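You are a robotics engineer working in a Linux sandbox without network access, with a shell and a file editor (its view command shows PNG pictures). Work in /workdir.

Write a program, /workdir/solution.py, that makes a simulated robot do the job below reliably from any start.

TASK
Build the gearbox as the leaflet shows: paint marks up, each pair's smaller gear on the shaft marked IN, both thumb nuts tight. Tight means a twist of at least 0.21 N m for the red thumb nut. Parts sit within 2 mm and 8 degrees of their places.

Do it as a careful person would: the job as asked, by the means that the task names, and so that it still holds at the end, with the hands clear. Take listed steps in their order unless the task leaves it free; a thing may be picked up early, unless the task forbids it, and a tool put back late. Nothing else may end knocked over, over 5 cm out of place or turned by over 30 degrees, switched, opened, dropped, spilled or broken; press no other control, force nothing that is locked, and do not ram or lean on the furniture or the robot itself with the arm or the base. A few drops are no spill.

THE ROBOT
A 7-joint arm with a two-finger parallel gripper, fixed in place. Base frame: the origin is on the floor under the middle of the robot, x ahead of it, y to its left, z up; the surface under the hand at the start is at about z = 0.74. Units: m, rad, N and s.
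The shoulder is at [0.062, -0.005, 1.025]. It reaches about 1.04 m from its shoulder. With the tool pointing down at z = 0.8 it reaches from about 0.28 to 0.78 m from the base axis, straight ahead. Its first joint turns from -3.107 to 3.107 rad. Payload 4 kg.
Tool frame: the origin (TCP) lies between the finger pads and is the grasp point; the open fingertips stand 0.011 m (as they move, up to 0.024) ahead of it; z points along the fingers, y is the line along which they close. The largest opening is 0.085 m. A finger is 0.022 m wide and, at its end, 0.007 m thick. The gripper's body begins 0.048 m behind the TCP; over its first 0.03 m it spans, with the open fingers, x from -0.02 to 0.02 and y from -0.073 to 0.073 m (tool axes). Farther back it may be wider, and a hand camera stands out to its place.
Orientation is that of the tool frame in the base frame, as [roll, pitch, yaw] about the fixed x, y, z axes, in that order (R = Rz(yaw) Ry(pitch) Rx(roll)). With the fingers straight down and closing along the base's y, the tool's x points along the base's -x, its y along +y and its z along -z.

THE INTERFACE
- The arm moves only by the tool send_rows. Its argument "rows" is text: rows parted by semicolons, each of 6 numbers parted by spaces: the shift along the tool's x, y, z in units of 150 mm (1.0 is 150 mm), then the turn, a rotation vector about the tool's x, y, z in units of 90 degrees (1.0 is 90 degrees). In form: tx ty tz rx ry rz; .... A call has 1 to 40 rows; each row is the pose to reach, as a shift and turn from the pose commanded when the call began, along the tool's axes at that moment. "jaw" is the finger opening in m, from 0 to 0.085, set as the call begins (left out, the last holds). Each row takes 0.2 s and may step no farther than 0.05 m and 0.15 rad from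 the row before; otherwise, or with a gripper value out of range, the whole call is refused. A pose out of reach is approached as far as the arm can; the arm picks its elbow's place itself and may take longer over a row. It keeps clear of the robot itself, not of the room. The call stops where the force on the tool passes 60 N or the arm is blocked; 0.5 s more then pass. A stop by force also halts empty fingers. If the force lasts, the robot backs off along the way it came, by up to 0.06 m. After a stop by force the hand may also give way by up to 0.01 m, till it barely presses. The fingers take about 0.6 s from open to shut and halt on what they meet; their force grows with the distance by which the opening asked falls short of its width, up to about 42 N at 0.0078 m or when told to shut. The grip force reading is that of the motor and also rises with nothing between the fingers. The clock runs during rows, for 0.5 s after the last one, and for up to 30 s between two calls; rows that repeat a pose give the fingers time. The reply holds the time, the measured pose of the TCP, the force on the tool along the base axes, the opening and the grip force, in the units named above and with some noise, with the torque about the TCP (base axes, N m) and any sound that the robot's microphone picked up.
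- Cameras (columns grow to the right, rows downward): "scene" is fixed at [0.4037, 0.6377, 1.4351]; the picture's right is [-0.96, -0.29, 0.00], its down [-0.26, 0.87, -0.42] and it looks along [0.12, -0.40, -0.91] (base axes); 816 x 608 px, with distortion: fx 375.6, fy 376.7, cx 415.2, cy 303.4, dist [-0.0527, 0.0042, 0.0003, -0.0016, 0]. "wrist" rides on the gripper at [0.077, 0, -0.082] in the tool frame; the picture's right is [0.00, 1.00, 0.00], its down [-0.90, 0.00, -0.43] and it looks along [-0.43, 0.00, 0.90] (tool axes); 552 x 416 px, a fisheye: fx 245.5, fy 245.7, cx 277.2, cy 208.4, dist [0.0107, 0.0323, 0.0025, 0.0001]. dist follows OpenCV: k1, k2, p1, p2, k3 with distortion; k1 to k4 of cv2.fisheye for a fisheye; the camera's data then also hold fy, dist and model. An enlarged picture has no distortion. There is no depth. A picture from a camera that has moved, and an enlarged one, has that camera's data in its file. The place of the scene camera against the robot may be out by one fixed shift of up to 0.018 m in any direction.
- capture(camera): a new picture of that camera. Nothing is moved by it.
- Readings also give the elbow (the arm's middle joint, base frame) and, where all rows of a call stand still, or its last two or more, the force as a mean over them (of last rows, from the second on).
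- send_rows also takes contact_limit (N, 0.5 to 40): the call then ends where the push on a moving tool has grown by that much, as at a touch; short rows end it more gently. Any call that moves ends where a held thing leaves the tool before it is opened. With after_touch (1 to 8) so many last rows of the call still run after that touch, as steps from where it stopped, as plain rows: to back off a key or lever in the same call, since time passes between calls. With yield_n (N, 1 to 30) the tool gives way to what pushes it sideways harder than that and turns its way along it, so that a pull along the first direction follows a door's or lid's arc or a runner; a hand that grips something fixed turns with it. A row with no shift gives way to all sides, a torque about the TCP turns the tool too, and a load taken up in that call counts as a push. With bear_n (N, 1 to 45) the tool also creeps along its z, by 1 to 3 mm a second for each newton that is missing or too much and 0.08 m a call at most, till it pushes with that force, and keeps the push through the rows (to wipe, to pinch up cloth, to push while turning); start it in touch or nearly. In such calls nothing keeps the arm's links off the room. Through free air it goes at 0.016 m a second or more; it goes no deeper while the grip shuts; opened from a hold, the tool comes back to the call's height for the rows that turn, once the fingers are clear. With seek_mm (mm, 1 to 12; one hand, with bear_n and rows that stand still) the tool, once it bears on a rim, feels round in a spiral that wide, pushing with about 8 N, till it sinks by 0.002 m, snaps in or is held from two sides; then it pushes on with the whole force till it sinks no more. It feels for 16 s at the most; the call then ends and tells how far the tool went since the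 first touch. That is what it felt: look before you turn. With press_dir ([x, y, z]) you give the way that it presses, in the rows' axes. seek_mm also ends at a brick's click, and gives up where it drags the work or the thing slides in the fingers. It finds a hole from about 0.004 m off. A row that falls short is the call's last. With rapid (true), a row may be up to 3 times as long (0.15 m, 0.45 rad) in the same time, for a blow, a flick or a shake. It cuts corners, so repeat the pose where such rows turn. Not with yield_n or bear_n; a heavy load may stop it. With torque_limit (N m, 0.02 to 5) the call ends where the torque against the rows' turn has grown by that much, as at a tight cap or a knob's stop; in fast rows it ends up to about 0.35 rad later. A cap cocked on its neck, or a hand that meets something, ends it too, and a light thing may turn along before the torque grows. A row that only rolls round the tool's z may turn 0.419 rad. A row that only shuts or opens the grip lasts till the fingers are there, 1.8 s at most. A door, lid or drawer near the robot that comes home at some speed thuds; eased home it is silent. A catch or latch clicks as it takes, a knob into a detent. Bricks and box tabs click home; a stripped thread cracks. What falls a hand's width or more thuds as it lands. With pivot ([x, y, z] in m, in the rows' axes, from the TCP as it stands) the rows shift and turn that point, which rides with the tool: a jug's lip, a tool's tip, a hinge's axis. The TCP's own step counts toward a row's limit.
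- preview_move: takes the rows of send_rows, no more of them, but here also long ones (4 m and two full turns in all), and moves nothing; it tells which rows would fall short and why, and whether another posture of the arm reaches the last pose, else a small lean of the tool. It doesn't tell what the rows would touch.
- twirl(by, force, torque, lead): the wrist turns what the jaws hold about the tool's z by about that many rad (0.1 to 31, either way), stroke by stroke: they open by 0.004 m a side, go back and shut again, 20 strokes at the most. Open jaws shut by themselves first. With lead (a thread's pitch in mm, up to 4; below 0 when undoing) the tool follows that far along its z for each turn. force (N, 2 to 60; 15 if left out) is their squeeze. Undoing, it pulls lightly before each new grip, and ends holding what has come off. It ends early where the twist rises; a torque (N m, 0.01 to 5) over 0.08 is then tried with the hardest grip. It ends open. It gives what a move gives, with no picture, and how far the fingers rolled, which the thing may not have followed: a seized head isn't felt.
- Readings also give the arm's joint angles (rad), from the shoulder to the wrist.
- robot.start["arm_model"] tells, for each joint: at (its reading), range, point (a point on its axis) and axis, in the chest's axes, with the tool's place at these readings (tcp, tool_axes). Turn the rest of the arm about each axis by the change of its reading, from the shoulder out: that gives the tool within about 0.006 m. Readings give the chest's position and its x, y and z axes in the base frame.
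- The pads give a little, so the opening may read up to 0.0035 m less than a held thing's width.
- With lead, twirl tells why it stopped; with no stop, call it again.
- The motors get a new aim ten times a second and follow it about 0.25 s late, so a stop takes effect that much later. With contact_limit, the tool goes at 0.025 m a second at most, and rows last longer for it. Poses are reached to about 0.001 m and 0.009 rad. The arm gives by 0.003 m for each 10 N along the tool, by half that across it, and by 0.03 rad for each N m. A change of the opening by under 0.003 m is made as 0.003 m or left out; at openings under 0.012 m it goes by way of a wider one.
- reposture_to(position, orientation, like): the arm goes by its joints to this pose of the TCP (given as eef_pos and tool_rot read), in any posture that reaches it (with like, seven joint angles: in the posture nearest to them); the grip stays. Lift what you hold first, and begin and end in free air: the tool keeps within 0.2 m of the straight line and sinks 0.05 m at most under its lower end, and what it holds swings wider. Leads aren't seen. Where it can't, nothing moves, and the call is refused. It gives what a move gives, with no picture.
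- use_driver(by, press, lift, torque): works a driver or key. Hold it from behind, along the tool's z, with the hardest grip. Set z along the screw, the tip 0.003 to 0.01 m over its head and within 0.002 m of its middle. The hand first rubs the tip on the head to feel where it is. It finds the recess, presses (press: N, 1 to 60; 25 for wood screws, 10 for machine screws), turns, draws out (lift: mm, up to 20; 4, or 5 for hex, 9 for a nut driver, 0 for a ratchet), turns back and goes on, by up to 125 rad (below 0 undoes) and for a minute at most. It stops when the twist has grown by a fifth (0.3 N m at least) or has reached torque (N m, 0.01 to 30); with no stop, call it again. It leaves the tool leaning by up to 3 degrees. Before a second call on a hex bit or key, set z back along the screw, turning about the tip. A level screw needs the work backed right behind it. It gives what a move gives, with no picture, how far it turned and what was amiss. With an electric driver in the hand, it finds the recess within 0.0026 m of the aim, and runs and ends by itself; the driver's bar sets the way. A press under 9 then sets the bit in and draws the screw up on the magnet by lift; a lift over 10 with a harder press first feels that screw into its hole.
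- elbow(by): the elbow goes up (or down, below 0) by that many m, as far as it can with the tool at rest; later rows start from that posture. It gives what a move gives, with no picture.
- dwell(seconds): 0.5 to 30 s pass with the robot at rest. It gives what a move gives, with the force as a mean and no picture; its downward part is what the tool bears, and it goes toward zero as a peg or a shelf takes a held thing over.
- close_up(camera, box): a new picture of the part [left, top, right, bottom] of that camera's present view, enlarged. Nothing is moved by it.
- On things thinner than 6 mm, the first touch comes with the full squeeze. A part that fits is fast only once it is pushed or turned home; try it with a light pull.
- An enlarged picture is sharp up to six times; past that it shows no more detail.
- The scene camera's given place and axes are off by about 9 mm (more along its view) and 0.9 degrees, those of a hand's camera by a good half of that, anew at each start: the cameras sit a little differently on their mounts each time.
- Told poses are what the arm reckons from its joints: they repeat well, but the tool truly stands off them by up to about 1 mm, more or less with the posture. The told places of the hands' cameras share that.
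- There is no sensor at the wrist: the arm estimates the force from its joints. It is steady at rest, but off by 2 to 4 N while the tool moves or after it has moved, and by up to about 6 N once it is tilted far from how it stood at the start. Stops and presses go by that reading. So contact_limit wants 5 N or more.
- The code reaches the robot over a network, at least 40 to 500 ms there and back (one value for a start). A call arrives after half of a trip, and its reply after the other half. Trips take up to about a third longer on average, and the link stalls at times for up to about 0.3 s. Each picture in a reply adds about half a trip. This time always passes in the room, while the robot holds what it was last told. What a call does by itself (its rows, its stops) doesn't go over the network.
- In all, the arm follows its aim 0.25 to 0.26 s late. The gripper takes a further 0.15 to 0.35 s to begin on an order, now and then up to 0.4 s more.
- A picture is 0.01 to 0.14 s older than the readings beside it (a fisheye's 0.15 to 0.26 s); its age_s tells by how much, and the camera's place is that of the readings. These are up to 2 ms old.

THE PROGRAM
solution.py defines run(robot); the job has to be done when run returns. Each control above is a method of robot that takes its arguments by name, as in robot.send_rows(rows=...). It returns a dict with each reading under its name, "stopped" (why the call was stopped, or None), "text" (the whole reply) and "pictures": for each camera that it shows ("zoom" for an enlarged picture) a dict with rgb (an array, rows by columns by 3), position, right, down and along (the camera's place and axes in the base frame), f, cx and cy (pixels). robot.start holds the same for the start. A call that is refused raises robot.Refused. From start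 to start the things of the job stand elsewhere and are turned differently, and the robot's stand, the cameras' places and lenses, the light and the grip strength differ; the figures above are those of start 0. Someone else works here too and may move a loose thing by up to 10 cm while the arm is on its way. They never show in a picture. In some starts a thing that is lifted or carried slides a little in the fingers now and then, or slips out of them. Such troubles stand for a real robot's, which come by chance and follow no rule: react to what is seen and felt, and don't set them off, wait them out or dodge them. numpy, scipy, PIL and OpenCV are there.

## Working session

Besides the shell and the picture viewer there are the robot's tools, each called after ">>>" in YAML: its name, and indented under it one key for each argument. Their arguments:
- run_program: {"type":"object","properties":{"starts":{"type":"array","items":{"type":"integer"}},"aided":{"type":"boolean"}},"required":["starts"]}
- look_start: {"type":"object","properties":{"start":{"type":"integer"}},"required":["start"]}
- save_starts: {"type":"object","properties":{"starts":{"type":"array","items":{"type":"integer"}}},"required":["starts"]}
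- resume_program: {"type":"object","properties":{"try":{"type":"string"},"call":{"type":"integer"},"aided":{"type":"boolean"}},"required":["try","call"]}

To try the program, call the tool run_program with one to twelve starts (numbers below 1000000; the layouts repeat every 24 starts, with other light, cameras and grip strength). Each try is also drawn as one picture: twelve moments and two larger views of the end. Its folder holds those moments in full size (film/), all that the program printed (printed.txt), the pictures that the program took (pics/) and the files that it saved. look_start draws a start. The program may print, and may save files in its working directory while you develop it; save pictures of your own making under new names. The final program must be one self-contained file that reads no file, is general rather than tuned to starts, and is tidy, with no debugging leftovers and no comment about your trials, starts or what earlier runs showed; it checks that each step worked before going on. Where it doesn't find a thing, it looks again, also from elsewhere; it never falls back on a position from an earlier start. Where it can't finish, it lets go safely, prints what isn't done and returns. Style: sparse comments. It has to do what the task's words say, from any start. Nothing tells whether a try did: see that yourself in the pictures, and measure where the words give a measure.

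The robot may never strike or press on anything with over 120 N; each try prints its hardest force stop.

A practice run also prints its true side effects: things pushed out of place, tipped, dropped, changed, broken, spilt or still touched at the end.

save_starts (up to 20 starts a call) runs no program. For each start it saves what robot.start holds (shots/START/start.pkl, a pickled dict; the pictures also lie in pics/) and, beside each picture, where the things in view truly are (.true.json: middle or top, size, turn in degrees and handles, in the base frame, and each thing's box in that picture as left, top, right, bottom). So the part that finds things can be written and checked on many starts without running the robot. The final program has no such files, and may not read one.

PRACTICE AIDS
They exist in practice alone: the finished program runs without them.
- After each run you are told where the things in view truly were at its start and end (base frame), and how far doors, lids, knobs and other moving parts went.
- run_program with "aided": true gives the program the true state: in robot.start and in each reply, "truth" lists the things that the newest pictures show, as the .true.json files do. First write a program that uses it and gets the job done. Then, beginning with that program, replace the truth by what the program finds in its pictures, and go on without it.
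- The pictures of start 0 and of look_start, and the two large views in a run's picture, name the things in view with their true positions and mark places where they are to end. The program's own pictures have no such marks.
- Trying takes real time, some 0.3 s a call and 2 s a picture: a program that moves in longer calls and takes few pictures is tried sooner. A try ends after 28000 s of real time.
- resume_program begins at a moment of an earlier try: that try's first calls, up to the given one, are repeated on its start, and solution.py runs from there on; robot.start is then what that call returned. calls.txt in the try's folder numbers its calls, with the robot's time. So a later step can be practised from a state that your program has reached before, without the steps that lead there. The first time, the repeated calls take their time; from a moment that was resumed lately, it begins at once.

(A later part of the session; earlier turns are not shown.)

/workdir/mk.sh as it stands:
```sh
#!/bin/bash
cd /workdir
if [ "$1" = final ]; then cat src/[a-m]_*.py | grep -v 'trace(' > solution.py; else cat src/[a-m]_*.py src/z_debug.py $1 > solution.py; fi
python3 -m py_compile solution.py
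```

```bash
cd /workdir && ./mk.sh final && wc solution.py && cat solution.py | head -400
```

```text
 1647 10400 82355 solution.py
"""Builds the gearbox: bushes, five gear pairs, spacers, bearing plate, bearings, thumb nuts."""
import math
from contextlib import suppress
from dataclasses import dataclass, field
from itertools import combinations, product

import cv2
import numpy as np
from scipy.ndimage import maximum_filter, uniform_filter1d
from scipy.optimize import least_squares
from scipy.spatial.transform import Rotation

MM = 0.001
X, Y, Z = np.eye(3)
TABLE = 0.74
SAFE = 0.925
SHOULDER = np.array([0.06, 0.0, 1.025])
WRIST_TO_TCP = 0.31
NEAREST_WRIST, ARM_SPAN = 0.29, 0.715
PALM = np.array([[x, 0, z] for x, z in ((-20, -48), (20, -48), (-38, -78), (38, -78))]) * MM
CAMERA_AT = np.array([0.077, 0.0, -0.0821])
CAMERA_AXES = np.array([[0, -0.9028, -0.43], [1, 0, 0], [0, -0.43, 0.9028]])


class Trouble(Exception):
    """A step that could not be done."""


# ---------------------------------------------------------------- geometry

def turn(vector):
    return Rotation.from_rotvec(vector).as_matrix()


def turn_of(matrix):
    return Rotation.from_matrix(matrix).as_rotvec()


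def wrap(angle):
    return (angle + math.pi) % math.tau - math.pi


def toward(angle):
    return np.stack([np.cos(angle), np.sin(angle), np.zeros_like(angle)], -1)


def at_height(point, z):
    return np.array([point[0], point[1], z])


def apart(a, b):
    return math.hypot(a[0] - b[0], a[1] - b[1])


def azimuth(point):
    return math.atan2(point[1] - SHOULDER[1], point[0] - SHOULDER[0])


def pointing_down(heading):
    """Tool axes with the fingers down and the camera's side toward the heading."""
    return turn(heading * Z) @ np.diag([1.0, -1.0, -1.0])


def tip_length(opening):
    """How far the fingertips stand ahead of the TCP."""
    return np.interp(opening, [0.02, 0.04, 0.06, 0.085], [0.0242, 0.0225, 0.0187, 0.011])


def distance_to_hand(points, opening):
    """From the nearest of these points in the tool's frame; all but the fingertips are given some room."""
    jaw, tip = opening / 2 / MM, tip_length(opening) / MM
    blocks = np.array([[-11, 11, jaw, jaw + 7, -5, tip], [-17, 17, jaw, jaw + 18, -25, -5],
                       [-22, 22, 0.7 * jaw, jaw + 40, -38, -25], [-22, 22, 0, jaw + 40, -48, -38],
                       [-22, 22, 0, 78, -78, -48], [-48, 48, 0, 56, -310, -78], [0, 110, 0, 36, -130, -56]]) * MM
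    points = np.c_[points[:, 0], np.abs(points[:, 1]), points[:, 2]][:, None]
    return np.linalg.norm(points - np.clip(points, blocks[:, ::2], blocks[:, 1::2]), axis=2).min()


def stretch(point, axes):
    return np.linalg.norm(point - WRIST_TO_TCP * axes[:, 2] - SHOULDER)


@dataclass(eq=False)
class Pose:
    p: np.ndarray
    R: np.ndarray

    def __call__(self, local):
        return self.p + np.asarray(local) @ self.R.T

    def __matmul__(self, other):
        return Pose(self(other.p), self.R @ other.R)

    def local(self, point):
        return (point - self.p) @ self.R

    def inverse(self):
        return Pose(-self.p @ self.R, self.R.T)

    def nudged(self, change):
        return Pose(self(change[:3]), self.R @ turn(change[3:6]))

    def moved(self, shift):
        return Pose(self.p + shift, self.R)

    def at(self, z):
        return Pose(at_height(self.p, z), self.R)

    @property
    def yaw(self):
        return math.atan2(self.R[1, 0], self.R[0, 0])

    @property
    def tilt(self):
        return math.acos(min(1.0, abs(self.R[2, 2])))


def level(point, yaw=0.0):
    return Pose(np.array(point, float), turn(yaw * Z))


def plane_grid(pose, half_x, half_y, step):
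    x, y = np.meshgrid(np.arange(-round(half_x / step), round(half_x / step) + 1) * step,
                       np.arange(-round(half_y / step), round(half_y / step) + 1) * step)
    return pose(np.stack([x, y, 0 * x], -1))


# ---------------------------------------------------------------- pictures

def fisheye_pixels(lens, q):
    r = np.hypot(q[..., 0], q[..., 1])
    angle = np.arctan2(r, q[..., 2])
    scale = angle * np.polyval([*lens['dist'][::-1], 1], angle * angle) / np.maximum(r, 1e-12)
    return np.stack([lens['cx'] + lens['f'] * scale * q[..., 0], lens['cy'] + lens['fy'] * scale * q[..., 1]], -1)


class View:
    """A picture of the hand camera, with the error of its mount taken out."""

    def __init__(self, picture, mount):
        self.lens = picture
        self.image = np.asarray(picture['rgb'], np.float32)
        axes = np.array([picture['right'], picture['down'], picture['along']]).T
        self.told = Pose(np.array(picture['position'], float), turn(turn_of(axes)))
        self.tool = self.told @ Pose(CAMERA_AT, turn(turn_of(CAMERA_AXES))).inverse()
        self.eye = self.told.nudged(mount)

    def pixels(self, points):
        q = self.eye.local(points)
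        if self.lens.get('model') == 'fisheye':
            return fisheye_pixels(self.lens, q)
        return q[..., :2] / np.maximum(q[..., 2:], MM) * self.lens['f'] + [self.lens['cx'], self.lens['cy']]

    def colours(self, points):
        uv = self.pixels(points).astype(np.float32)
        return cv2.remap(self.image, uv[..., 0], uv[..., 1], cv2.INTER_LINEAR, borderMode=cv2.BORDER_REPLICATE)

    def shows(self, points, border=4):
        uv = self.pixels(points)
        return ((uv > border) & (uv < np.array(self.image.shape[1::-1]) - 1 - border)).all(-1)


def tones(colours):
    """Colours on a scale on which an edge counts about the same in light and in shade."""
    return np.sqrt(colours + 10)


def circle(radius, z=0.0, x=0.0, count=48):
    """Outline points as rows of place, normal and tangent."""
    normal = toward(np.arange(count) * math.tau / count)
    return np.stack([[x, 0, z] + radius * normal, normal, np.cross(Z, normal)], 1)


def segment(a, b, normal, count):
    along = np.subtract(b, a) / math.dist(a, b)
    return np.stack([np.linspace(a, b, count), np.tile(normal, (count, 1)), np.tile(along, (count, 1))], 1)


def rectangle(half_x, half_y, corner, counts, centre=(0, 0, 0)):
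    sides = []
    for s in (-1, 1):
        sides.append(segment(centre + s * half_y * Y - (half_x - corner) * X,
                             centre + s * half_y * Y + (half_x - corner) * X, s * Y, counts[0]))
        sides.append(segment(centre + s * half_x * X - (half_y - corner) * Y,
                             centre + s * half_x * X + (half_y - corner) * Y, s * X, counts[1]))
    return np.concatenate(sides)


def flanks(x, radius, low, high, eye, count):
    """The two side lines of an upright rod as seen from the eye."""
    bearing = math.atan2(eye[1], eye[0] - x)
    spread = math.acos(min(1.0, radius / math.hypot(eye[0] - x, eye[1])))
    return np.concatenate([segment(x * X + radius * n + low * Z, x * X + radius * n + high * Z, n, count)
                           for n in toward(np.array([bearing - spread, bearing + spread]))])


class Edges:
    """The picture's edges that lie within reach of an outline."""

    def __init__(self, view, pose, outline, reach):
        steps = np.linspace(-reach, reach, 21)
        place, normal, tangent = outline.transpose(1, 0, 2)
        across = tones(view.colours(pose(place[:, None] + normal[:, None] * steps[:, None])))
        across = cv2.GaussianBlur(across, (5, 1), 0.8)
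        slope = np.linalg.norm(across[:, 2:] - across[:, :-2], axis=2)
        peak = np.clip(slope.argmax(1), 1, slope.shape[1] - 2)
        a, b, c = (slope[np.arange(len(peak)), peak + k] for k in (-1, 0, 1))
        shift = np.clip(0.5 * (a - c) / np.minimum(a - 2 * b + c, -1e-6), -1, 1)
        edge = pose(place + normal * ((peak + 1 + shift) * reach / 10 - reach)[:, None])
        good = (b >= a) & (b >= c) & (b > 0.15) & view.shows(edge)
        along = view.pixels(edge + 0.1 * MM * tangent @ pose.R.T) - view.pixels(edge)
        along /= np.maximum(np.linalg.norm(along, axis=1, keepdims=True), 1e-9)
        self.view, self.size = view, len(outline)
        self.place, self.uv = place[good], view.pixels(edge)[good]
        self.normal = along[good, ::-1] * [1, -1]

    def misfit(self, pose):
        return ((self.view.pixels(pose(self.place)) - self.uv) * self.normal).sum(1)

    def share(self, pose, tolerance=1.0):
        return np.count_nonzero(np.abs(self.misfit(pose)) < tolerance) / self.size


def contrast(view, places, normals, tangents, gap):
    """How plainly edges run along outlines; the arrays have the shape (outlines, points, 3)."""
    across, along = (np.linalg.norm(tones(view.colours(places + gap * way)) - tones(view.colours(places - gap * way)),
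                                    axis=-1) for way in (normals, tangents))
    return ((across ** 2 - along ** 2) / (across ** 2 + along ** 2 + 0.5) * view.shows(places)).mean(-1)


def clearest(views, poses, outline, gap, doubts=0.0):
    """The pose, out of those given, in which the outline lies best on edges, and its contrast."""
    axes = np.array([pose.R.T for pose in poses])
    places = np.array([pose.p for pose in poses])[:, None] + outline[:, 0] @ axes
    scores = np.mean([contrast(view, places, outline[:, 1] @ axes, outline[:, 2] @ axes, gap) for view in views], 0)
    best = (scores - doubts).argmax()
    return poses[best], scores[best]


def shifted(pose, half, step):
    return [Pose(place, pose.R) for place in plane_grid(pose, half, half, step).reshape(-1, 3)]


def edge_map(view, ground):
    """Between 0 and 1 for each point of a grid of half millimetres: how plain an edge lies there."""
    image = cv2.GaussianBlur(tones(view.colours(ground)), (0, 0), 1.2)
    return np.tanh(np.hypot(cv2.Sobel(image, -1, 1, 0), cv2.Sobel(image, -1, 0, 1)).max(2) / 4) ** 2


def slid(view, point, z):
    """The point moved along its line of sight to the height z."""
    return view.eye.p + (point - view.eye.p) * (z - view.eye.p[2]) / (point[2] - view.eye.p[2])


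def solve(misfit, count):
    return least_squares(misfit, np.zeros(count), loss='cauchy', f_scale=0.7, x_scale=MM, max_nfev=15).x


def fit(views, pose, outline, reaches, slack):
    """Fits an outline to pictures. Slack is the give of the pose along and about its own axes."""
    slack = np.array(slack, float)
    free = np.eye(6)[slack > 0]
    for reach in reaches:
        found = [Edges(view, pose, outline(view, pose) if callable(outline) else outline, reach) for view in views]

        def misfit(change):
            moved = pose.nudged(change @ free)
            return np.concatenate([e.misfit(moved) for e in found] + [change / slack[slack > 0]])

        pose = pose.nudged(solve(misfit, len(free)) @ free)
    return pose, found


def share_of(found, pose, tolerance=1.0):
    return np.mean([edges.share(pose, tolerance) for edges in found])


# ---------------------------------------------------------------- the arm

def reachable(pose):
    """The pose, leant outward as far as the arm needs to reach it."""
    hinge = np.cross(toward(azimuth(pose.p)), Z)
    for angle in np.arange(0, 1.2, 0.01):
        axes = turn(angle * hinge) @ pose.R
        if stretch(pose.p, axes) <= ARM_SPAN:
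            break
    return Pose(pose.p, axes)


def swing_and_lean(pose):
    """How far the hand is turned from facing outward, and the turn that leans it."""
    hinge = np.cross(-Z, pose.R[:, 2])
    lean = hinge * pose.tilt / max(np.linalg.norm(hinge), 1e-9)
    return wrap(Pose(pose.p, turn(-lean) @ pose.R).yaw - azimuth(pose.p)), lean


def straight(start, goal, step):
    spin = turn_of(start.R.T @ goal.R)
    count = max(1, math.ceil(max(math.dist(goal.p, start.p) / step, np.linalg.norm(spin) / 0.141)))
    return [Pose(start.p + (goal.p - start.p) * t, start.R @ turn(spin * t)) for t in np.arange(1, count + 1) / count]


def sweep(start, goal, by=(), step=0.035):
    """Poses on the way by these points; the hand turns as its last joint allows and leans where reach needs it."""
    swing, lean = zip(swing_and_lean(start), swing_and_lean(goal))
    corners = np.array([start.p, *by, goal.p])
    gone = np.r_[0, np.cumsum(np.linalg.norm(np.diff(corners, axis=0), axis=1))]
    for count in range(max(1, math.ceil(gone[-1] / step)), 400):
        poses = [start]
        for t in np.arange(1, count) / count:
            p = np.array([np.interp(t * gone[-1], gone, values) for values in corners.T])
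            heading = azimuth(p) + swing[0] + (swing[1] - swing[0]) * t
            poses.append(reachable(Pose(p, turn(lean[0] + (lean[1] - lean[0]) * t) @ pointing_down(heading))))
        poses.append(goal)
        if all(np.linalg.norm(a.R - b.R) < 0.14 * math.sqrt(2) for a, b in zip(poses, poses[1:])):
            break
    return poses[1:]


def vantage(point, height, aside, back):
    """The tool's pose with the camera over the point, but so far to the left and toward the robot."""
    out = toward(azimuth(point))
    axes = pointing_down(azimuth(point)) @ turn((0.2 + math.atan2(back, height)) * Y)
    place = at_height(point, TABLE + height) - axes @ CAMERA_AT + aside * np.cross(Z, out) - back * out
    while stretch(place, axes) > ARM_SPAN:
        place = place - 0.01 * out
        axes = axes @ turn(0.03 * Y)
    return Pose(place, axes)


class Arm:
    def __init__(self, robot):
        self.robot = robot
        self.lens = robot.start['pictures']['wrist']
        self.mount = np.zeros(6)
        self.read(robot.start)
        self.aim = self.pose

    def read(self, reply):
        self.reply = reply
        self.pose = Pose(np.array(reply['eef_pos'], float), Rotation.from_euler('xyz', reply['tool_rot']).as_matrix())
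        self.opening = reply['opening']
        self.force = np.array(reply['contact_force'], float)
        return reply

    def special(self, name, **options):
        reply = self.read(getattr(self.robot, name)(**options))
        self.aim = self.pose
        return reply

    def send(self, poses, **options):
        """Runs through the poses; tells whether it got to the end."""
        for first in range(0, len(poses), 40):
            batch = poses[first:first + 40]
            rows = [np.r_[self.aim.local(q.p) / 0.15, turn_of(self.aim.R.T @ q.R) / (math.pi / 2)] for q in batch]
            text = '; '.join(' '.join(f'{value:.5f}' for value in row) for row in rows)
            self.read(self.robot.send_rows(rows=text, **options))
            error = np.r_[batch[-1].local(self.pose.p), turn_of(batch[-1].R.T @ self.pose.R)]
            if self.reply['stopped'] or np.linalg.norm(error[:3]) > 6 * MM:
                self.aim = self.pose
                return False
            # The commanded pose is not told, so its estimate is drawn toward the measured one.
            self.aim = batch[-1].nudged(0.3 * error)
        return True

    def line(self, goal, step=0.03, **options):
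        return self.send(straight(self.aim, goal, step), **options)

    def rise(self, height, **options):
        """Goes straight up to that height, leaning as far as reach needs it."""
        return self.aim.p[2] > height - MM or self.send(sweep(self.aim, reachable(self.aim.at(height))), **options)

    def unfold(self):
        """Brings the arm into a posture with the elbow up and the wrist untwisted."""
        self.rise(1.06)
        bearing = azimuth(self.aim.p)
        place = at_height(SHOULDER + 0.47 * toward(bearing), 1.06)
        for higher in (0, 0.07):
            self.send(sweep(self.aim, Pose(place + higher * Z, pointing_down(bearing))))
            with suppress(self.robot.Refused):
                if higher:
                    self.special('elbow', by=0.3)
                self.special('reposture_to', position=list(place), orientation=[math.pi, 0, bearing],
                             like=[bearing, 0.37, 0, 1.4, 0, 1.35, 0])
                return

    def over(self, goal, height=SAFE, **options):
        """Goes to the goal by way of a height at which the hand is clear of everything."""
        twisted = abs(self.reply['joint angles'][2]) > 1.0
        for _ in range(2):
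            if twisted:
                self.unfold()
                height = max(height, SAFE)
            corners = [self.aim] + [reachable(pose.at(max(height, pose.p[2]))) for pose in (self.aim, goal)] + [goal]
            done = self.send([pose for a, b in zip(corners, corners[1:]) for pose in sweep(a, b)] + [goal], **options)
            twisted = math.dist(self.pose.p, goal.p) > 0.02 and not self.reply['stopped']
            if not twisted:
                break
        return done
```

```bash
cd /workdir; cat mk.sh; cat ev.sh; ls src tmp | head -80
```

```text
#!/bin/bash
cd /workdir
if [ "$1" = final ]; then cat src/[a-m]_*.py | grep -v 'trace(' > solution.py; else cat src/[a-m]_*.py src/z_debug.py $1 > solution.py; fi
python3 -m py_compile solution.py
#!/bin/bash
for d in runs/$1*; do echo "== $d"; grep -E "STOP|PULL|pulled|LOST|AGAIN|SHOVE|MESH|SETTLE|ASIDE|TROUBLE|DONE|NOT SEEN|not there|SOUND|box again|STRAY|UNFOLD|POSTURE|HELD|FALLEN|TRUTH|DROP|set down|fallen grasp|shoved|fresh" $d/out.txt | grep -v twirl | sed 's/; the commanded pose.*//' | cut -c1-170; done
src:
a_core.py
b_gearbox.py
c_rings.py
c_strays.py
d_job.py
t_drop.py
t_fall.py
t_h.py
t_slip.py
t_survey.py
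t_tip.py
t_x.py
z_debug.py

tmp:
X1.npy
X2_006_start1.npy
X2_006_start7.npy
X_006_start1.npy
X_006_start7.npy
a.txt
b.txt
m.png
m1.png
m2.png
out.txt
p.py
recall.pkl
scenes0.png
scenes1.png
scenes2.png
scenes3.png
scenes4.png
scenes5.png
scenesall.png
sol_035.py
sol_037.py
sol_042_final.py
t1.py
```

```bash
cd /workdir && sed -n 400,760p solution.py
```

```text
    def wait(self, rows=1, **options):
        return self.send([self.aim] * rows, **options)

    def holds(self, width):
        return -4 * MM < self.opening - width < 1.3 * MM

    def lower(self, tool):
        """Takes the open fingers down round a thing; tells whether nothing was in their way."""
        self.line(tool.moved(0.018 * Z))
        self.line(tool, 4 * MM, contact_limit=8)
        return self.pose.p[2] < tool.p[2] + 2.2 * MM

    def roll(self, angle):
        count = max(1, math.ceil(abs(angle) / 0.14))
        return self.send([self.aim.nudged([0, 0, 0, 0, 0, angle * (k + 1) / count]) for k in range(count)])

    def zoom(self, points, margin=0.0):
        """An enlarged picture that holds the points and the margin round them."""
        eye = (self.pose @ Pose(CAMERA_AT, CAMERA_AXES)).nudged(self.mount)
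        around = np.atleast_2d(points)[:, None] + margin * np.r_[eye.R.T[:2], -eye.R.T[:2]]
        uv = fisheye_pixels(self.lens, eye.local(around.reshape(-1, 3)))
        size = np.array(self.lens['rgb'].shape[1::-1])
        half = np.clip(np.ptp(uv, axis=0).max() / 2, 46, 175)
        middle = np.clip((uv.min(0) + uv.max(0)) / 2, half, size - half)
        box = [int(value) for value in (*(middle - half), *(middle + half))]
        return View(self.robot.close_up(camera='wrist', box=box)['pictures']['zoom'], self.mount)

    def look_down(self, point, height, radius, aside=0.0, back=0.0, **options):
        """A picture of the table round the point, from about that height over it."""
        pose = vantage(point, height, aside, back)
        self.over(pose, max(SAFE, pose.p[2]), **options)
        return self.zoom(point, radius)

# ---------------------------------------------------------------- the end plate
# Its frame: origin in the middle of the dark base's top, x from IN to OUT, the numbered squares at -y.

BASE_TOP = 12 * MM
SHAFT_X, SHAFT_TOP = 19.8 * MM, 120 * MM
PILLAR_X, PILLAR_TOP, STUD_TOP = 82 * MM, 94 * MM, 119 * MM
RODS = (-PILLAR_X, -SHAFT_X, SHAFT_X, PILLAR_X)
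FLOOR, PLATE_TOP, BEARING_TOP = 11.5 * MM, 105.5 * MM, 110.5 * MM
SQUARES = np.array([[x, -51, 0] for x in (-40, -20, 0, 20, 40)]) * MM
BASE_OUTLINE = np.concatenate([rectangle(109.4 * MM, 59.4 * MM, 6 * MM, (24, 14))]
                              + [rectangle(8 * MM, 6 * MM, 1.5 * MM, (5, 4), square) for square in SQUARES])
BOX_CORNERS = np.array([[x, y, z] for x in (-1, 1) for y, z in ((-60, 0), (60, 0), (0, 120))]) * [0.1, MM, MM]


def rod_top(x):
    return SHAFT_TOP if abs(x) < 0.05 else STUD_TOP


def rod_outline(view, box, x):
    """The top and sides of the shaft or stud at x."""
    eye = box.local(view.eye.p)
    if abs(x) < 0.05:
        return np.concatenate([circle(4.5 * MM, SHAFT_TOP, x, 36), flanks(x, 6 * MM, 0.095, 0.116, eye, 10)])
    return np.concatenate([circle(3 * MM, STUD_TOP, x, 24), flanks(x, 4 * MM, 0.107, 0.117, eye, 8)])


def end_plate_outline(view, box):
    return np.concatenate([BASE_OUTLINE] + [rod_outline(view, box, x) for x in RODS])


def find_squares(view, centre, half):
    """The end plate's pose from its row of red, yellow, green and blue squares, and how clear they are."""
    grid = plane_grid(level(at_height(centre, TABLE + BASE_TOP)), half, half, MM)
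    r, g, b = cv2.blur(view.colours(grid), (5, 5)).transpose(2, 0, 1)
    brightest = np.maximum(np.maximum(r, g), b) + 25
    strengths = [r - np.maximum(g, b), np.minimum(r, g) - b - np.abs(r - g), g - np.maximum(r, b), b - np.maximum(r, g)]
    maps = []
    for strength in strengths:
        mask = np.clip(strength / brightest / 0.2, 0, 1) * view.shows(grid).astype(np.float32)
        maps.append(cv2.blur(mask, (11, 11)) - cv2.blur(mask, (35, 35)))
    best = (0.0, None)
    for yaw in np.radians(np.arange(0, 360, 2)):
        total = 0
        for colour, square in zip(maps, SQUARES):
            shift = np.c_[np.eye(2), -toward(yaw)[:2] * square[0] / MM]
            total = total + cv2.warpAffine(colour, shift, colour.shape[::-1])
        cell = np.unravel_index(total.argmax(), total.shape)
        if total[cell] > best[0]:
            best = (total[cell], level(grid[cell] - turn(yaw * Z) @ SQUARES[2], yaw))
    return best[1], best[0] / 4


def fit_end_plate(view, guess):
    """The end plate's edges in this picture, or None."""
    box, _ = find_squares(view, guess(SQUARES[2]), 0.075)
    if box is None:
        return None
    shifts = plane_grid(level(0 * Z), 3 * MM, 3 * MM, 1.5 * MM).reshape(-1, 3)
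    poses = [level(slid(view, box(SQUARES[2]) + shift, box.p[2] + rise) - turn(yaw * Z) @ SQUARES[2], yaw)
             for rise in np.arange(-30, 31, 2.5) * MM for shift in shifts
             for yaw in box.yaw + np.radians(np.arange(-4, 5))]
    box, _ = clearest([view], poses, BASE_OUTLINE[::2], MM)
    slack = (0.01, 0.01, 0.01, 0.02, 0.02, 0.02)
    box, _ = fit([view], box, BASE_OUTLINE, (2.5 * MM, 2 * MM, 1.5 * MM), slack)
    box, found = fit([view], box, end_plate_outline, (1.5 * MM, 1.2 * MM, MM), slack)
    return found[0] if found[0].share(box) > 0.55 else None


def solve_mount(fits, guess):
    """The camera mount's error and the end plate's pose that agree with the edges of all pictures."""
    start = level(guess.p, guess.yaw)

    def misfit(x):
        box = start.nudged(x[6:])
        for edges in fits:
            edges.view.eye = edges.view.told.nudged(x[:6])
        priors = [x[:3] / 0.01, x[3:6] / 0.02, x[9:11] / 0.001, [(box.p[2] - TABLE - BASE_TOP) / 0.0002]]
        return np.concatenate([edges.misfit(box) for edges in fits] + priors)

    x = least_squares(misfit, np.zeros(12), x_scale=MM, loss='soft_l1').x
    x = least_squares(misfit, x, x_scale=MM, loss='cauchy').x
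    return x[:6], start.nudged(x[6:]), np.median(np.abs(misfit(x)))



# ---------------------------------------------------------------- ring-shaped parts
# A part's frame has its origin in the middle of its top face. Circles are edges as radius and height in mm, on the top
# or on the underside; face is the band that shows the paint; a boss has a radius and a height, below 0 if underneath.

@dataclass(eq=False)
class Kind:
    name: str
    radius: float
    height: float
    circles: tuple
    face: tuple
    paint: str = ''
    teeth: int = 0
    under: tuple = ()
    boss: tuple = (0, 0)

    @property
    def hull(self):
        return np.concatenate([circle(self.radius, z, count=8)[:, 0] for z in (0, -self.height - 2 * MM)])

    def outline(self, count=48):
        return np.concatenate([circle(r * MM, z * MM, count=count) for r, z in self.circles])


def gear(name, paint, teeth):
    discs = [(radius, -3) for radius in (14.4, 0.9 * teeth - 3.3) if 11 < radius and (radius != 14.4 or teeth > 22)]
    return Kind(name, 0.9 * (teeth + 2) * MM, 12 * MM, ((7.3, 0), (10, -0.2), *discs), (8, 9.2), paint, teeth,
                under=((7.1, 0), (0.9 * teeth - 3.2, 0)), boss=(10 * MM, 3 * MM))


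BUSH = Kind('bronze bush', 10 * MM, 9 * MM, ((6.2, -1), (9.95, -1)), (7, 9), 'yellow')
SPACER = Kind('black spacer', 9.5 * MM, 12 * MM, ((7.05, 0), (8.8, 0)), (7, 9.2))
BEARING = Kind('ball bearing', 14 * MM, 12 * MM, ((8.15, 0), (11.75, 0)), (9, 11))
NUT = Kind('thumb nut', 14 * MM, 14 * MM, ((5.25, 0), (12.35, 0)), (6.2, 11.2), 'red',
           under=((5.25, 0), (7.6, -0.3), (12.35, -4)), boss=(8 * MM, -4 * MM))
WHITE = gear('white gear', 'white', 22)
PAIRS = [(gear(f'small {paint} gear', paint, teeth), gear(f'large {paint} gear', paint, 44 - teeth))
         for paint, teeth in (('red', 14), ('yellow', 16), ('green', 18), ('blue', 20))] + [(WHITE, WHITE)]
GEARS = list(dict.fromkeys(kind for pair in PAIRS for kind in pair))
HUES = {'red': 0, 'yellow': 48, 'green': 135, 'blue': 220}


def ring_centres(view, centre, half, radii=(5, 14.5)):
    """Places in the centre's plane round which the picture's edges run in circles, the clearest first."""
    grid = plane_grid(level(centre), half, half, MM / 2)
    image = cv2.GaussianBlur(tones(view.colours(grid)), (0, 0), 0.8)
    field = ((cv2.Sobel(image, -1, 1, 0) + 1j * cv2.Sobel(image, -1, 0, 1)) ** 2).sum(2)
    field = field / (np.abs(field) + 12) * view.shows(grid)
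    y, x = np.mgrid[-30:31, -30:31] / 2
    r = np.hypot(x, y)
    kernel = ((r > radii[0]) & (r < radii[1])) * np.exp(-2j * np.arctan2(y, x)) / np.maximum(r, 1)
    kernel /= np.abs(kernel).sum()
    score = cv2.filter2D(field.real, -1, kernel.real) - cv2.filter2D(field.imag, -1, kernel.imag)
    peaks = (score == maximum_filter(score, 31)) & (score > 0.25)
    return grid[peaks][np.argsort(-score[peaks])]


def band(view, pose, low, high, z=0.0, count=48):
    """The colours on circles between two radii given in mm."""
    around = toward(np.arange(count) * math.tau / count)
    return view.colours(pose((np.linspace(low, high, 3)[:, None, None] * around + z * Z) * MM))


def typical(colours):
    return np.median(colours.reshape(-1, 3), axis=0)


def paint_of(colour):
    hue, saturation, value = cv2.cvtColor(np.float32([[colour]]), cv2.COLOR_RGB2HSV)[0, 0]
    if saturation * value < 30 or saturation < 0.27:
        return 'white'
    return min(HUES, key=lambda paint: abs(wrap(math.radians(hue - HUES[paint]))))


def roughness(view, pose, kind):
    """How plainly teeth stand all round the gear's pitch circle."""
    pitch = 0.9 * kind.teeth
    ring = tones(band(view, pose, pitch - 1.2, pitch + 1.2, -5, 8 * kind.teeth)).mean(2)
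    wave = (ring - ring.mean(1, keepdims=True)) * np.exp(1j * np.arange(ring.shape[1]) * math.tau / 8)
    per_tooth = np.abs(uniform_filter1d(wave, 16, mode='wrap')).max(0)
    return np.percentile(per_tooth, 35) / np.median(ring)


def looks_like(view, pose, kind):
    """Whether the colours round this pose are those of the kind."""
    face = np.median(band(view, pose, *kind.face), axis=0)
    colour = typical(face)
    if kind is BUSH:
        r, g, b = face.T
        return np.mean((r > b + 5) & (r < 1.6 * g) & (r > 0.9 * g) | (np.minimum(r, g) > 165)) > 0.7 and colour[0] > 60
    if np.mean(np.abs(tones(face) - tones(colour)).max(1) < 2.5) < 0.75:
        return False
    if kind.teeth:
        return paint_of(colour) == kind.paint and roughness(view, pose, kind) > 0.018
    if kind is NUT:
        r, g, b = np.r_[band(view, pose, 5.8, 6.4), band(view, pose, 10.8, 11.6)].T
        return np.mean(r > 1.3 * np.maximum(g, b)) > 0.9
    around = typical(band(view, pose, 1.2 * kind.radius / MM + 2, 1.2 * kind.radius / MM + 5))
    lighter = np.r_[around, typical(band(view, pose, 12.4, 13.4))] if kind is BEARING else around
    if np.ptp(colour) > 0.45 * colour.max() + 5 or colour.max() > 0.82 * lighter.max():
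        return False
    beside = np.median(band(view, pose, 11, 12.5), axis=0)
    return kind is BEARING or np.mean(np.abs(tones(beside) - tones(around)).max(1) < 2) > 0.45


def identify(view, centre):
    """The kind of part that stands at this place, its pose and how plain its edges are; or None."""
    if not view.shows(centre + circle(30 * MM, -5 * MM)[:, 0]).all():
        return None
    found = []
    for kind in GEARS + [NUT, BUSH, SPACER, BEARING]:
        top = level(slid(view, centre, centre[2] + kind.height - 12 * MM))
        if kind.teeth and paint_of(typical(band(view, top, *kind.face))) != kind.paint:
            continue
        pose, score = clearest([view], shifted(top, 2 * MM, MM / 2), kind.outline(24), 0.6 * MM)
        if score > 0.4 and looks_like(view, pose, kind):
            rank = 1 + roughness(view, pose, kind) if kind.teeth else 2 * score if kind is NUT else score
            found.append((rank, (kind, pose, score)))
    return max(found, key=lambda item: item[0])[1] if found else None


def fit_loose(views, kind, top):
    """The pose of a loose part from pictures of which the first showed its top at that place."""
    poses = [pose for rise in np.arange(-6, 12, 0.5) * MM
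             for pose in shifted(level(slid(views[0], top, TABLE + kind.height + rise)), MM / 2, MM / 2)]
    pose, _ = clearest(views, poses, kind.outline(32), 0.5 * MM)
    pose, found = fit(views, pose, kind.outline(), (0.7 * MM, 0.5 * MM), (0.01, 0.01, 0.01, 0.01, 0.01, 0))
    return pose, min(edges.share(pose, 2.0) for edges in found)


def fit_held(view, kind, guess):
    """The pose of a part between the fingers, where it may have slid or tipped."""
    pose, outline = guess, kind.outline(32)
    for step, count, tips in ((0.8 * MM, 10, 3), (0.4 * MM, 3, 1)):
        shifts = np.arange(-count, count + 1) * step
        poses = [pose.nudged([x, 0, z, 0, 0.1 * tip, 0]) for x in shifts for z in shifts[::2] for tip in range(-tips, tips + 1)]
        doubts = [20 * math.dist(p.p, guess.p) + 0.3 * math.dist(p.R[:, 2], guess.R[:, 2]) for p in poses]
        pose, _ = clearest([view], poses, outline, 0.8 * step, np.array(doubts))
    pose, found = fit([view], pose, kind.outline(), (0.8 * MM, 0.5 * MM), (0.01, 0.01, 0.01, 0.01, 0.1, 0))
    # One picture tells distance and a slight tip poorly, so these count only as far as the part has plainly moved.
    sight = (pose.p - view.eye.p) / math.dist(pose.p, view.eye.p)
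    along = (pose.p - guess.p) @ sight
    trust = np.interp(math.dist(pose.p - along * sight, guess.p), [1.5 * MM, 3.5 * MM], [0.25, 0.8])
    tipped = math.dist(pose.R[:, 2], guess.R[:, 2]) > 0.1
    return Pose(pose.p - (1 - trust) * along * sight, pose.R if tipped else guess.R), share_of(found, pose, 2.0)


def ring_grasp(kind, top, heading, lean):
    """The tool's pose with the fingers beside the part and their lowest corner just over its foot."""
    axes = pointing_down(heading) @ turn(lean * Y)
    corner = top + ((3 if kind is NUT else 1.8) * MM - kind.height) * Z - np.interp(lean, [0, 0.5, 1.1], [11, 3, -3]) * MM * toward(heading)
    return Pose(corner - axes @ [-0.011, 0, tip_length(2 * kind.radius)], axes)


def clutter(view, kind, top):
    """A grid round the part, and how plainly something else stands at each of its points."""
    ground = plane_grid(level(top - 2 * MM * Z), 0.055, 0.055, MM / 2)
    return ground, edge_map(view, ground) * (np.linalg.norm(ground - top, axis=2) > kind.radius + 3 * MM)


def fingertips_on(point, axes):
    """The tool's pose with the lowest place of the shut fingertips on the point."""
    lowest = -np.clip(axes[2, :2] / 0.15, -1, 1) * [0.011, 0.007]
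    return Pose(point - axes @ [*lowest, tip_length(0)], axes)


# ---------------------------------------------------------------- the bearing plate
# Its frame: origin in the middle of its top face, x along it.

PLATE_HALF = np.array([98, 22]) * MM
PLATE_THICK, PLATE_SPAN, SQUARELY_HELD = 12 * MM, 45 * MM, 44.5 * MM
SEAT_RADIUS, STUD_HOLE = 14.1 * MM, 4.5 * MM
PLATE_HOLES = np.concatenate([circle(SEAT_RADIUS, x=s * SHAFT_X, count=40) for s in (-1, 1)]
                             + [circle(STUD_HOLE, x=s * PILLAR_X, count=20) for s in (-1, 1)])
PLATE_HULL = np.array([[x, y, -14] for x in np.linspace(-98, 98, 7) for y in (-22, 22)]) * MM
PLATE_OUTLINE = np.concatenate([PLATE_HOLES, rectangle(*PLATE_HALF, 4 * MM, (30, 8))])


def find_plate(view, centre, half):
    """The bearing plate's rough pose from its two seats, and how plain it is."""
    seats = ring_centres(view, centre, half, (12.9, 15.3))[:30]
    pairs = [(a, b) for a, b in combinations(seats, 2) if abs(apart(a, b) - 2 * SHAFT_X) < 4 * MM]
    poses = [pose for a, b in pairs for more in (-0.03, -0.015, 0, 0.015, 0.03)
             for pose in shifted(level((a + b) / 2, math.atan2(*(b - a)[1::-1]) + more), MM, MM)]
    return clearest([view], poses, PLATE_OUTLINE, MM) if poses else (None, 0.0)


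def fit_lying_plate(views, guess):
    """The pose of the plate, which may lean on something, and the share of its outline that is seen."""
    poses = [level(slid(views[-1], guess.p, z), guess.yaw) for z in TABLE + np.arange(10, 40) * MM]
    flat, _ = clearest(views, poses, PLATE_HOLES[:80], MM)
    fits = [fit(views, flat.nudged([0, 0, 0, roll, 0, 0]), PLATE_OUTLINE, (4 * MM, 3 * MM, 2 * MM, MM), (0.02,) * 3 + (0.3,) * 3)
            for roll in (-0.5, -0.25, 0, 0.25, 0.5)]
    return max(((plate, share_of(found, plate)) for plate, found in fits), key=lambda item: item[1])


def plate_grasp(plate, along, lean, roll):
    """The tool's pose with the fingers beside the plate, as low as the table allows, and how far both overlap it."""
    rolled = plate.nudged([along - 0.011 * math.cos(lean), 0, -PLATE_THICK / 2, roll, 0, 0])
    axes, depth = rolled.R @ pointing_down(0) @ turn(lean * Y), (4 + 6 * abs(roll)) * MM
    depth = min(depth, rolled.p[2] - 0.03 * abs(axes[2, 1]) - TABLE - MM)
    overlap = depth + PLATE_THICK / 2 - PLATE_HALF[1] * abs(roll)
    return Pose(rolled(-depth * Z) - axes @ [-0.011, 0, tip_length(PLATE_SPAN)], axes), overlap


# ---------------------------------------------------------------- parts that have fallen, in any pose
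# Such a pose is a row of the part's middle and of the unit vector out of its top face.

def arc(radius, z, first, last):
    return circle(radius, z, count=32)[np.r_[first:last + 1]]


def running(outline, ways):
    """The outline's points with edges that run these ways."""
    return np.stack([outline[:, 0], outline[:, 1], np.broadcast_to(ways, outline[:, 0].shape)], 1)


def silhouette(kind, side, facing):
    """The outline round the part's middle as seen from +x and +z, and its points' weights for each cosine of the view.

    Side 1 has the top face toward +z, side -1 the underside."""
    half, facing = kind.height / 2, np.reshape(facing, (-1, 1))
    radius, step = 0.9 * kind.teeth * MM or kind.radius, side * kind.boss[1]
    near, far = half - max(step, 0), -half - min(step, 0)
    face = [circle(r * MM, half + z * MM, count=24) for r, z in (kind.under if side < 0 and kind.under else kind.circles)]
    ends = [segment([0, s * kind.radius, 0.7 * far], [0, s * kind.radius, 0.7 * near], s * Y, 4) for s in (-1, 1)]
    rim = [arc(radius, near, 9, 23), arc(radius, far, -7, 7)]
    groups = [(face, 0.1 + facing ** 2)]
    if kind.under:
        groups += [([running(arc(radius, (near + far) / 2, -6, 6), Z)] + ends, 0.6 - 0.55 * facing ** 2),
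                   (rim + [arc(kind.boss[0], math.copysign(half, step), -5, 5)], (1 - facing) ** 3)]
    if kind.teeth:
        teeth = circle(radius - MM, near - MM, count=37)
        groups.append(([running(teeth, teeth[:, 1])], 0.4 * facing ** 2))
    else:
        groups.append((rim + ends, 1.1 - facing ** 2))
    groups = [(np.concatenate(lines), weight) for lines, weight in groups]
    weights = np.hstack([np.tile(weight / len(points), len(points)) for points, weight in groups])
    return np.concatenate([points for points, _ in groups]), weights / weights.sum(1, keepdims=True)


def edge_field(image, blur):
```

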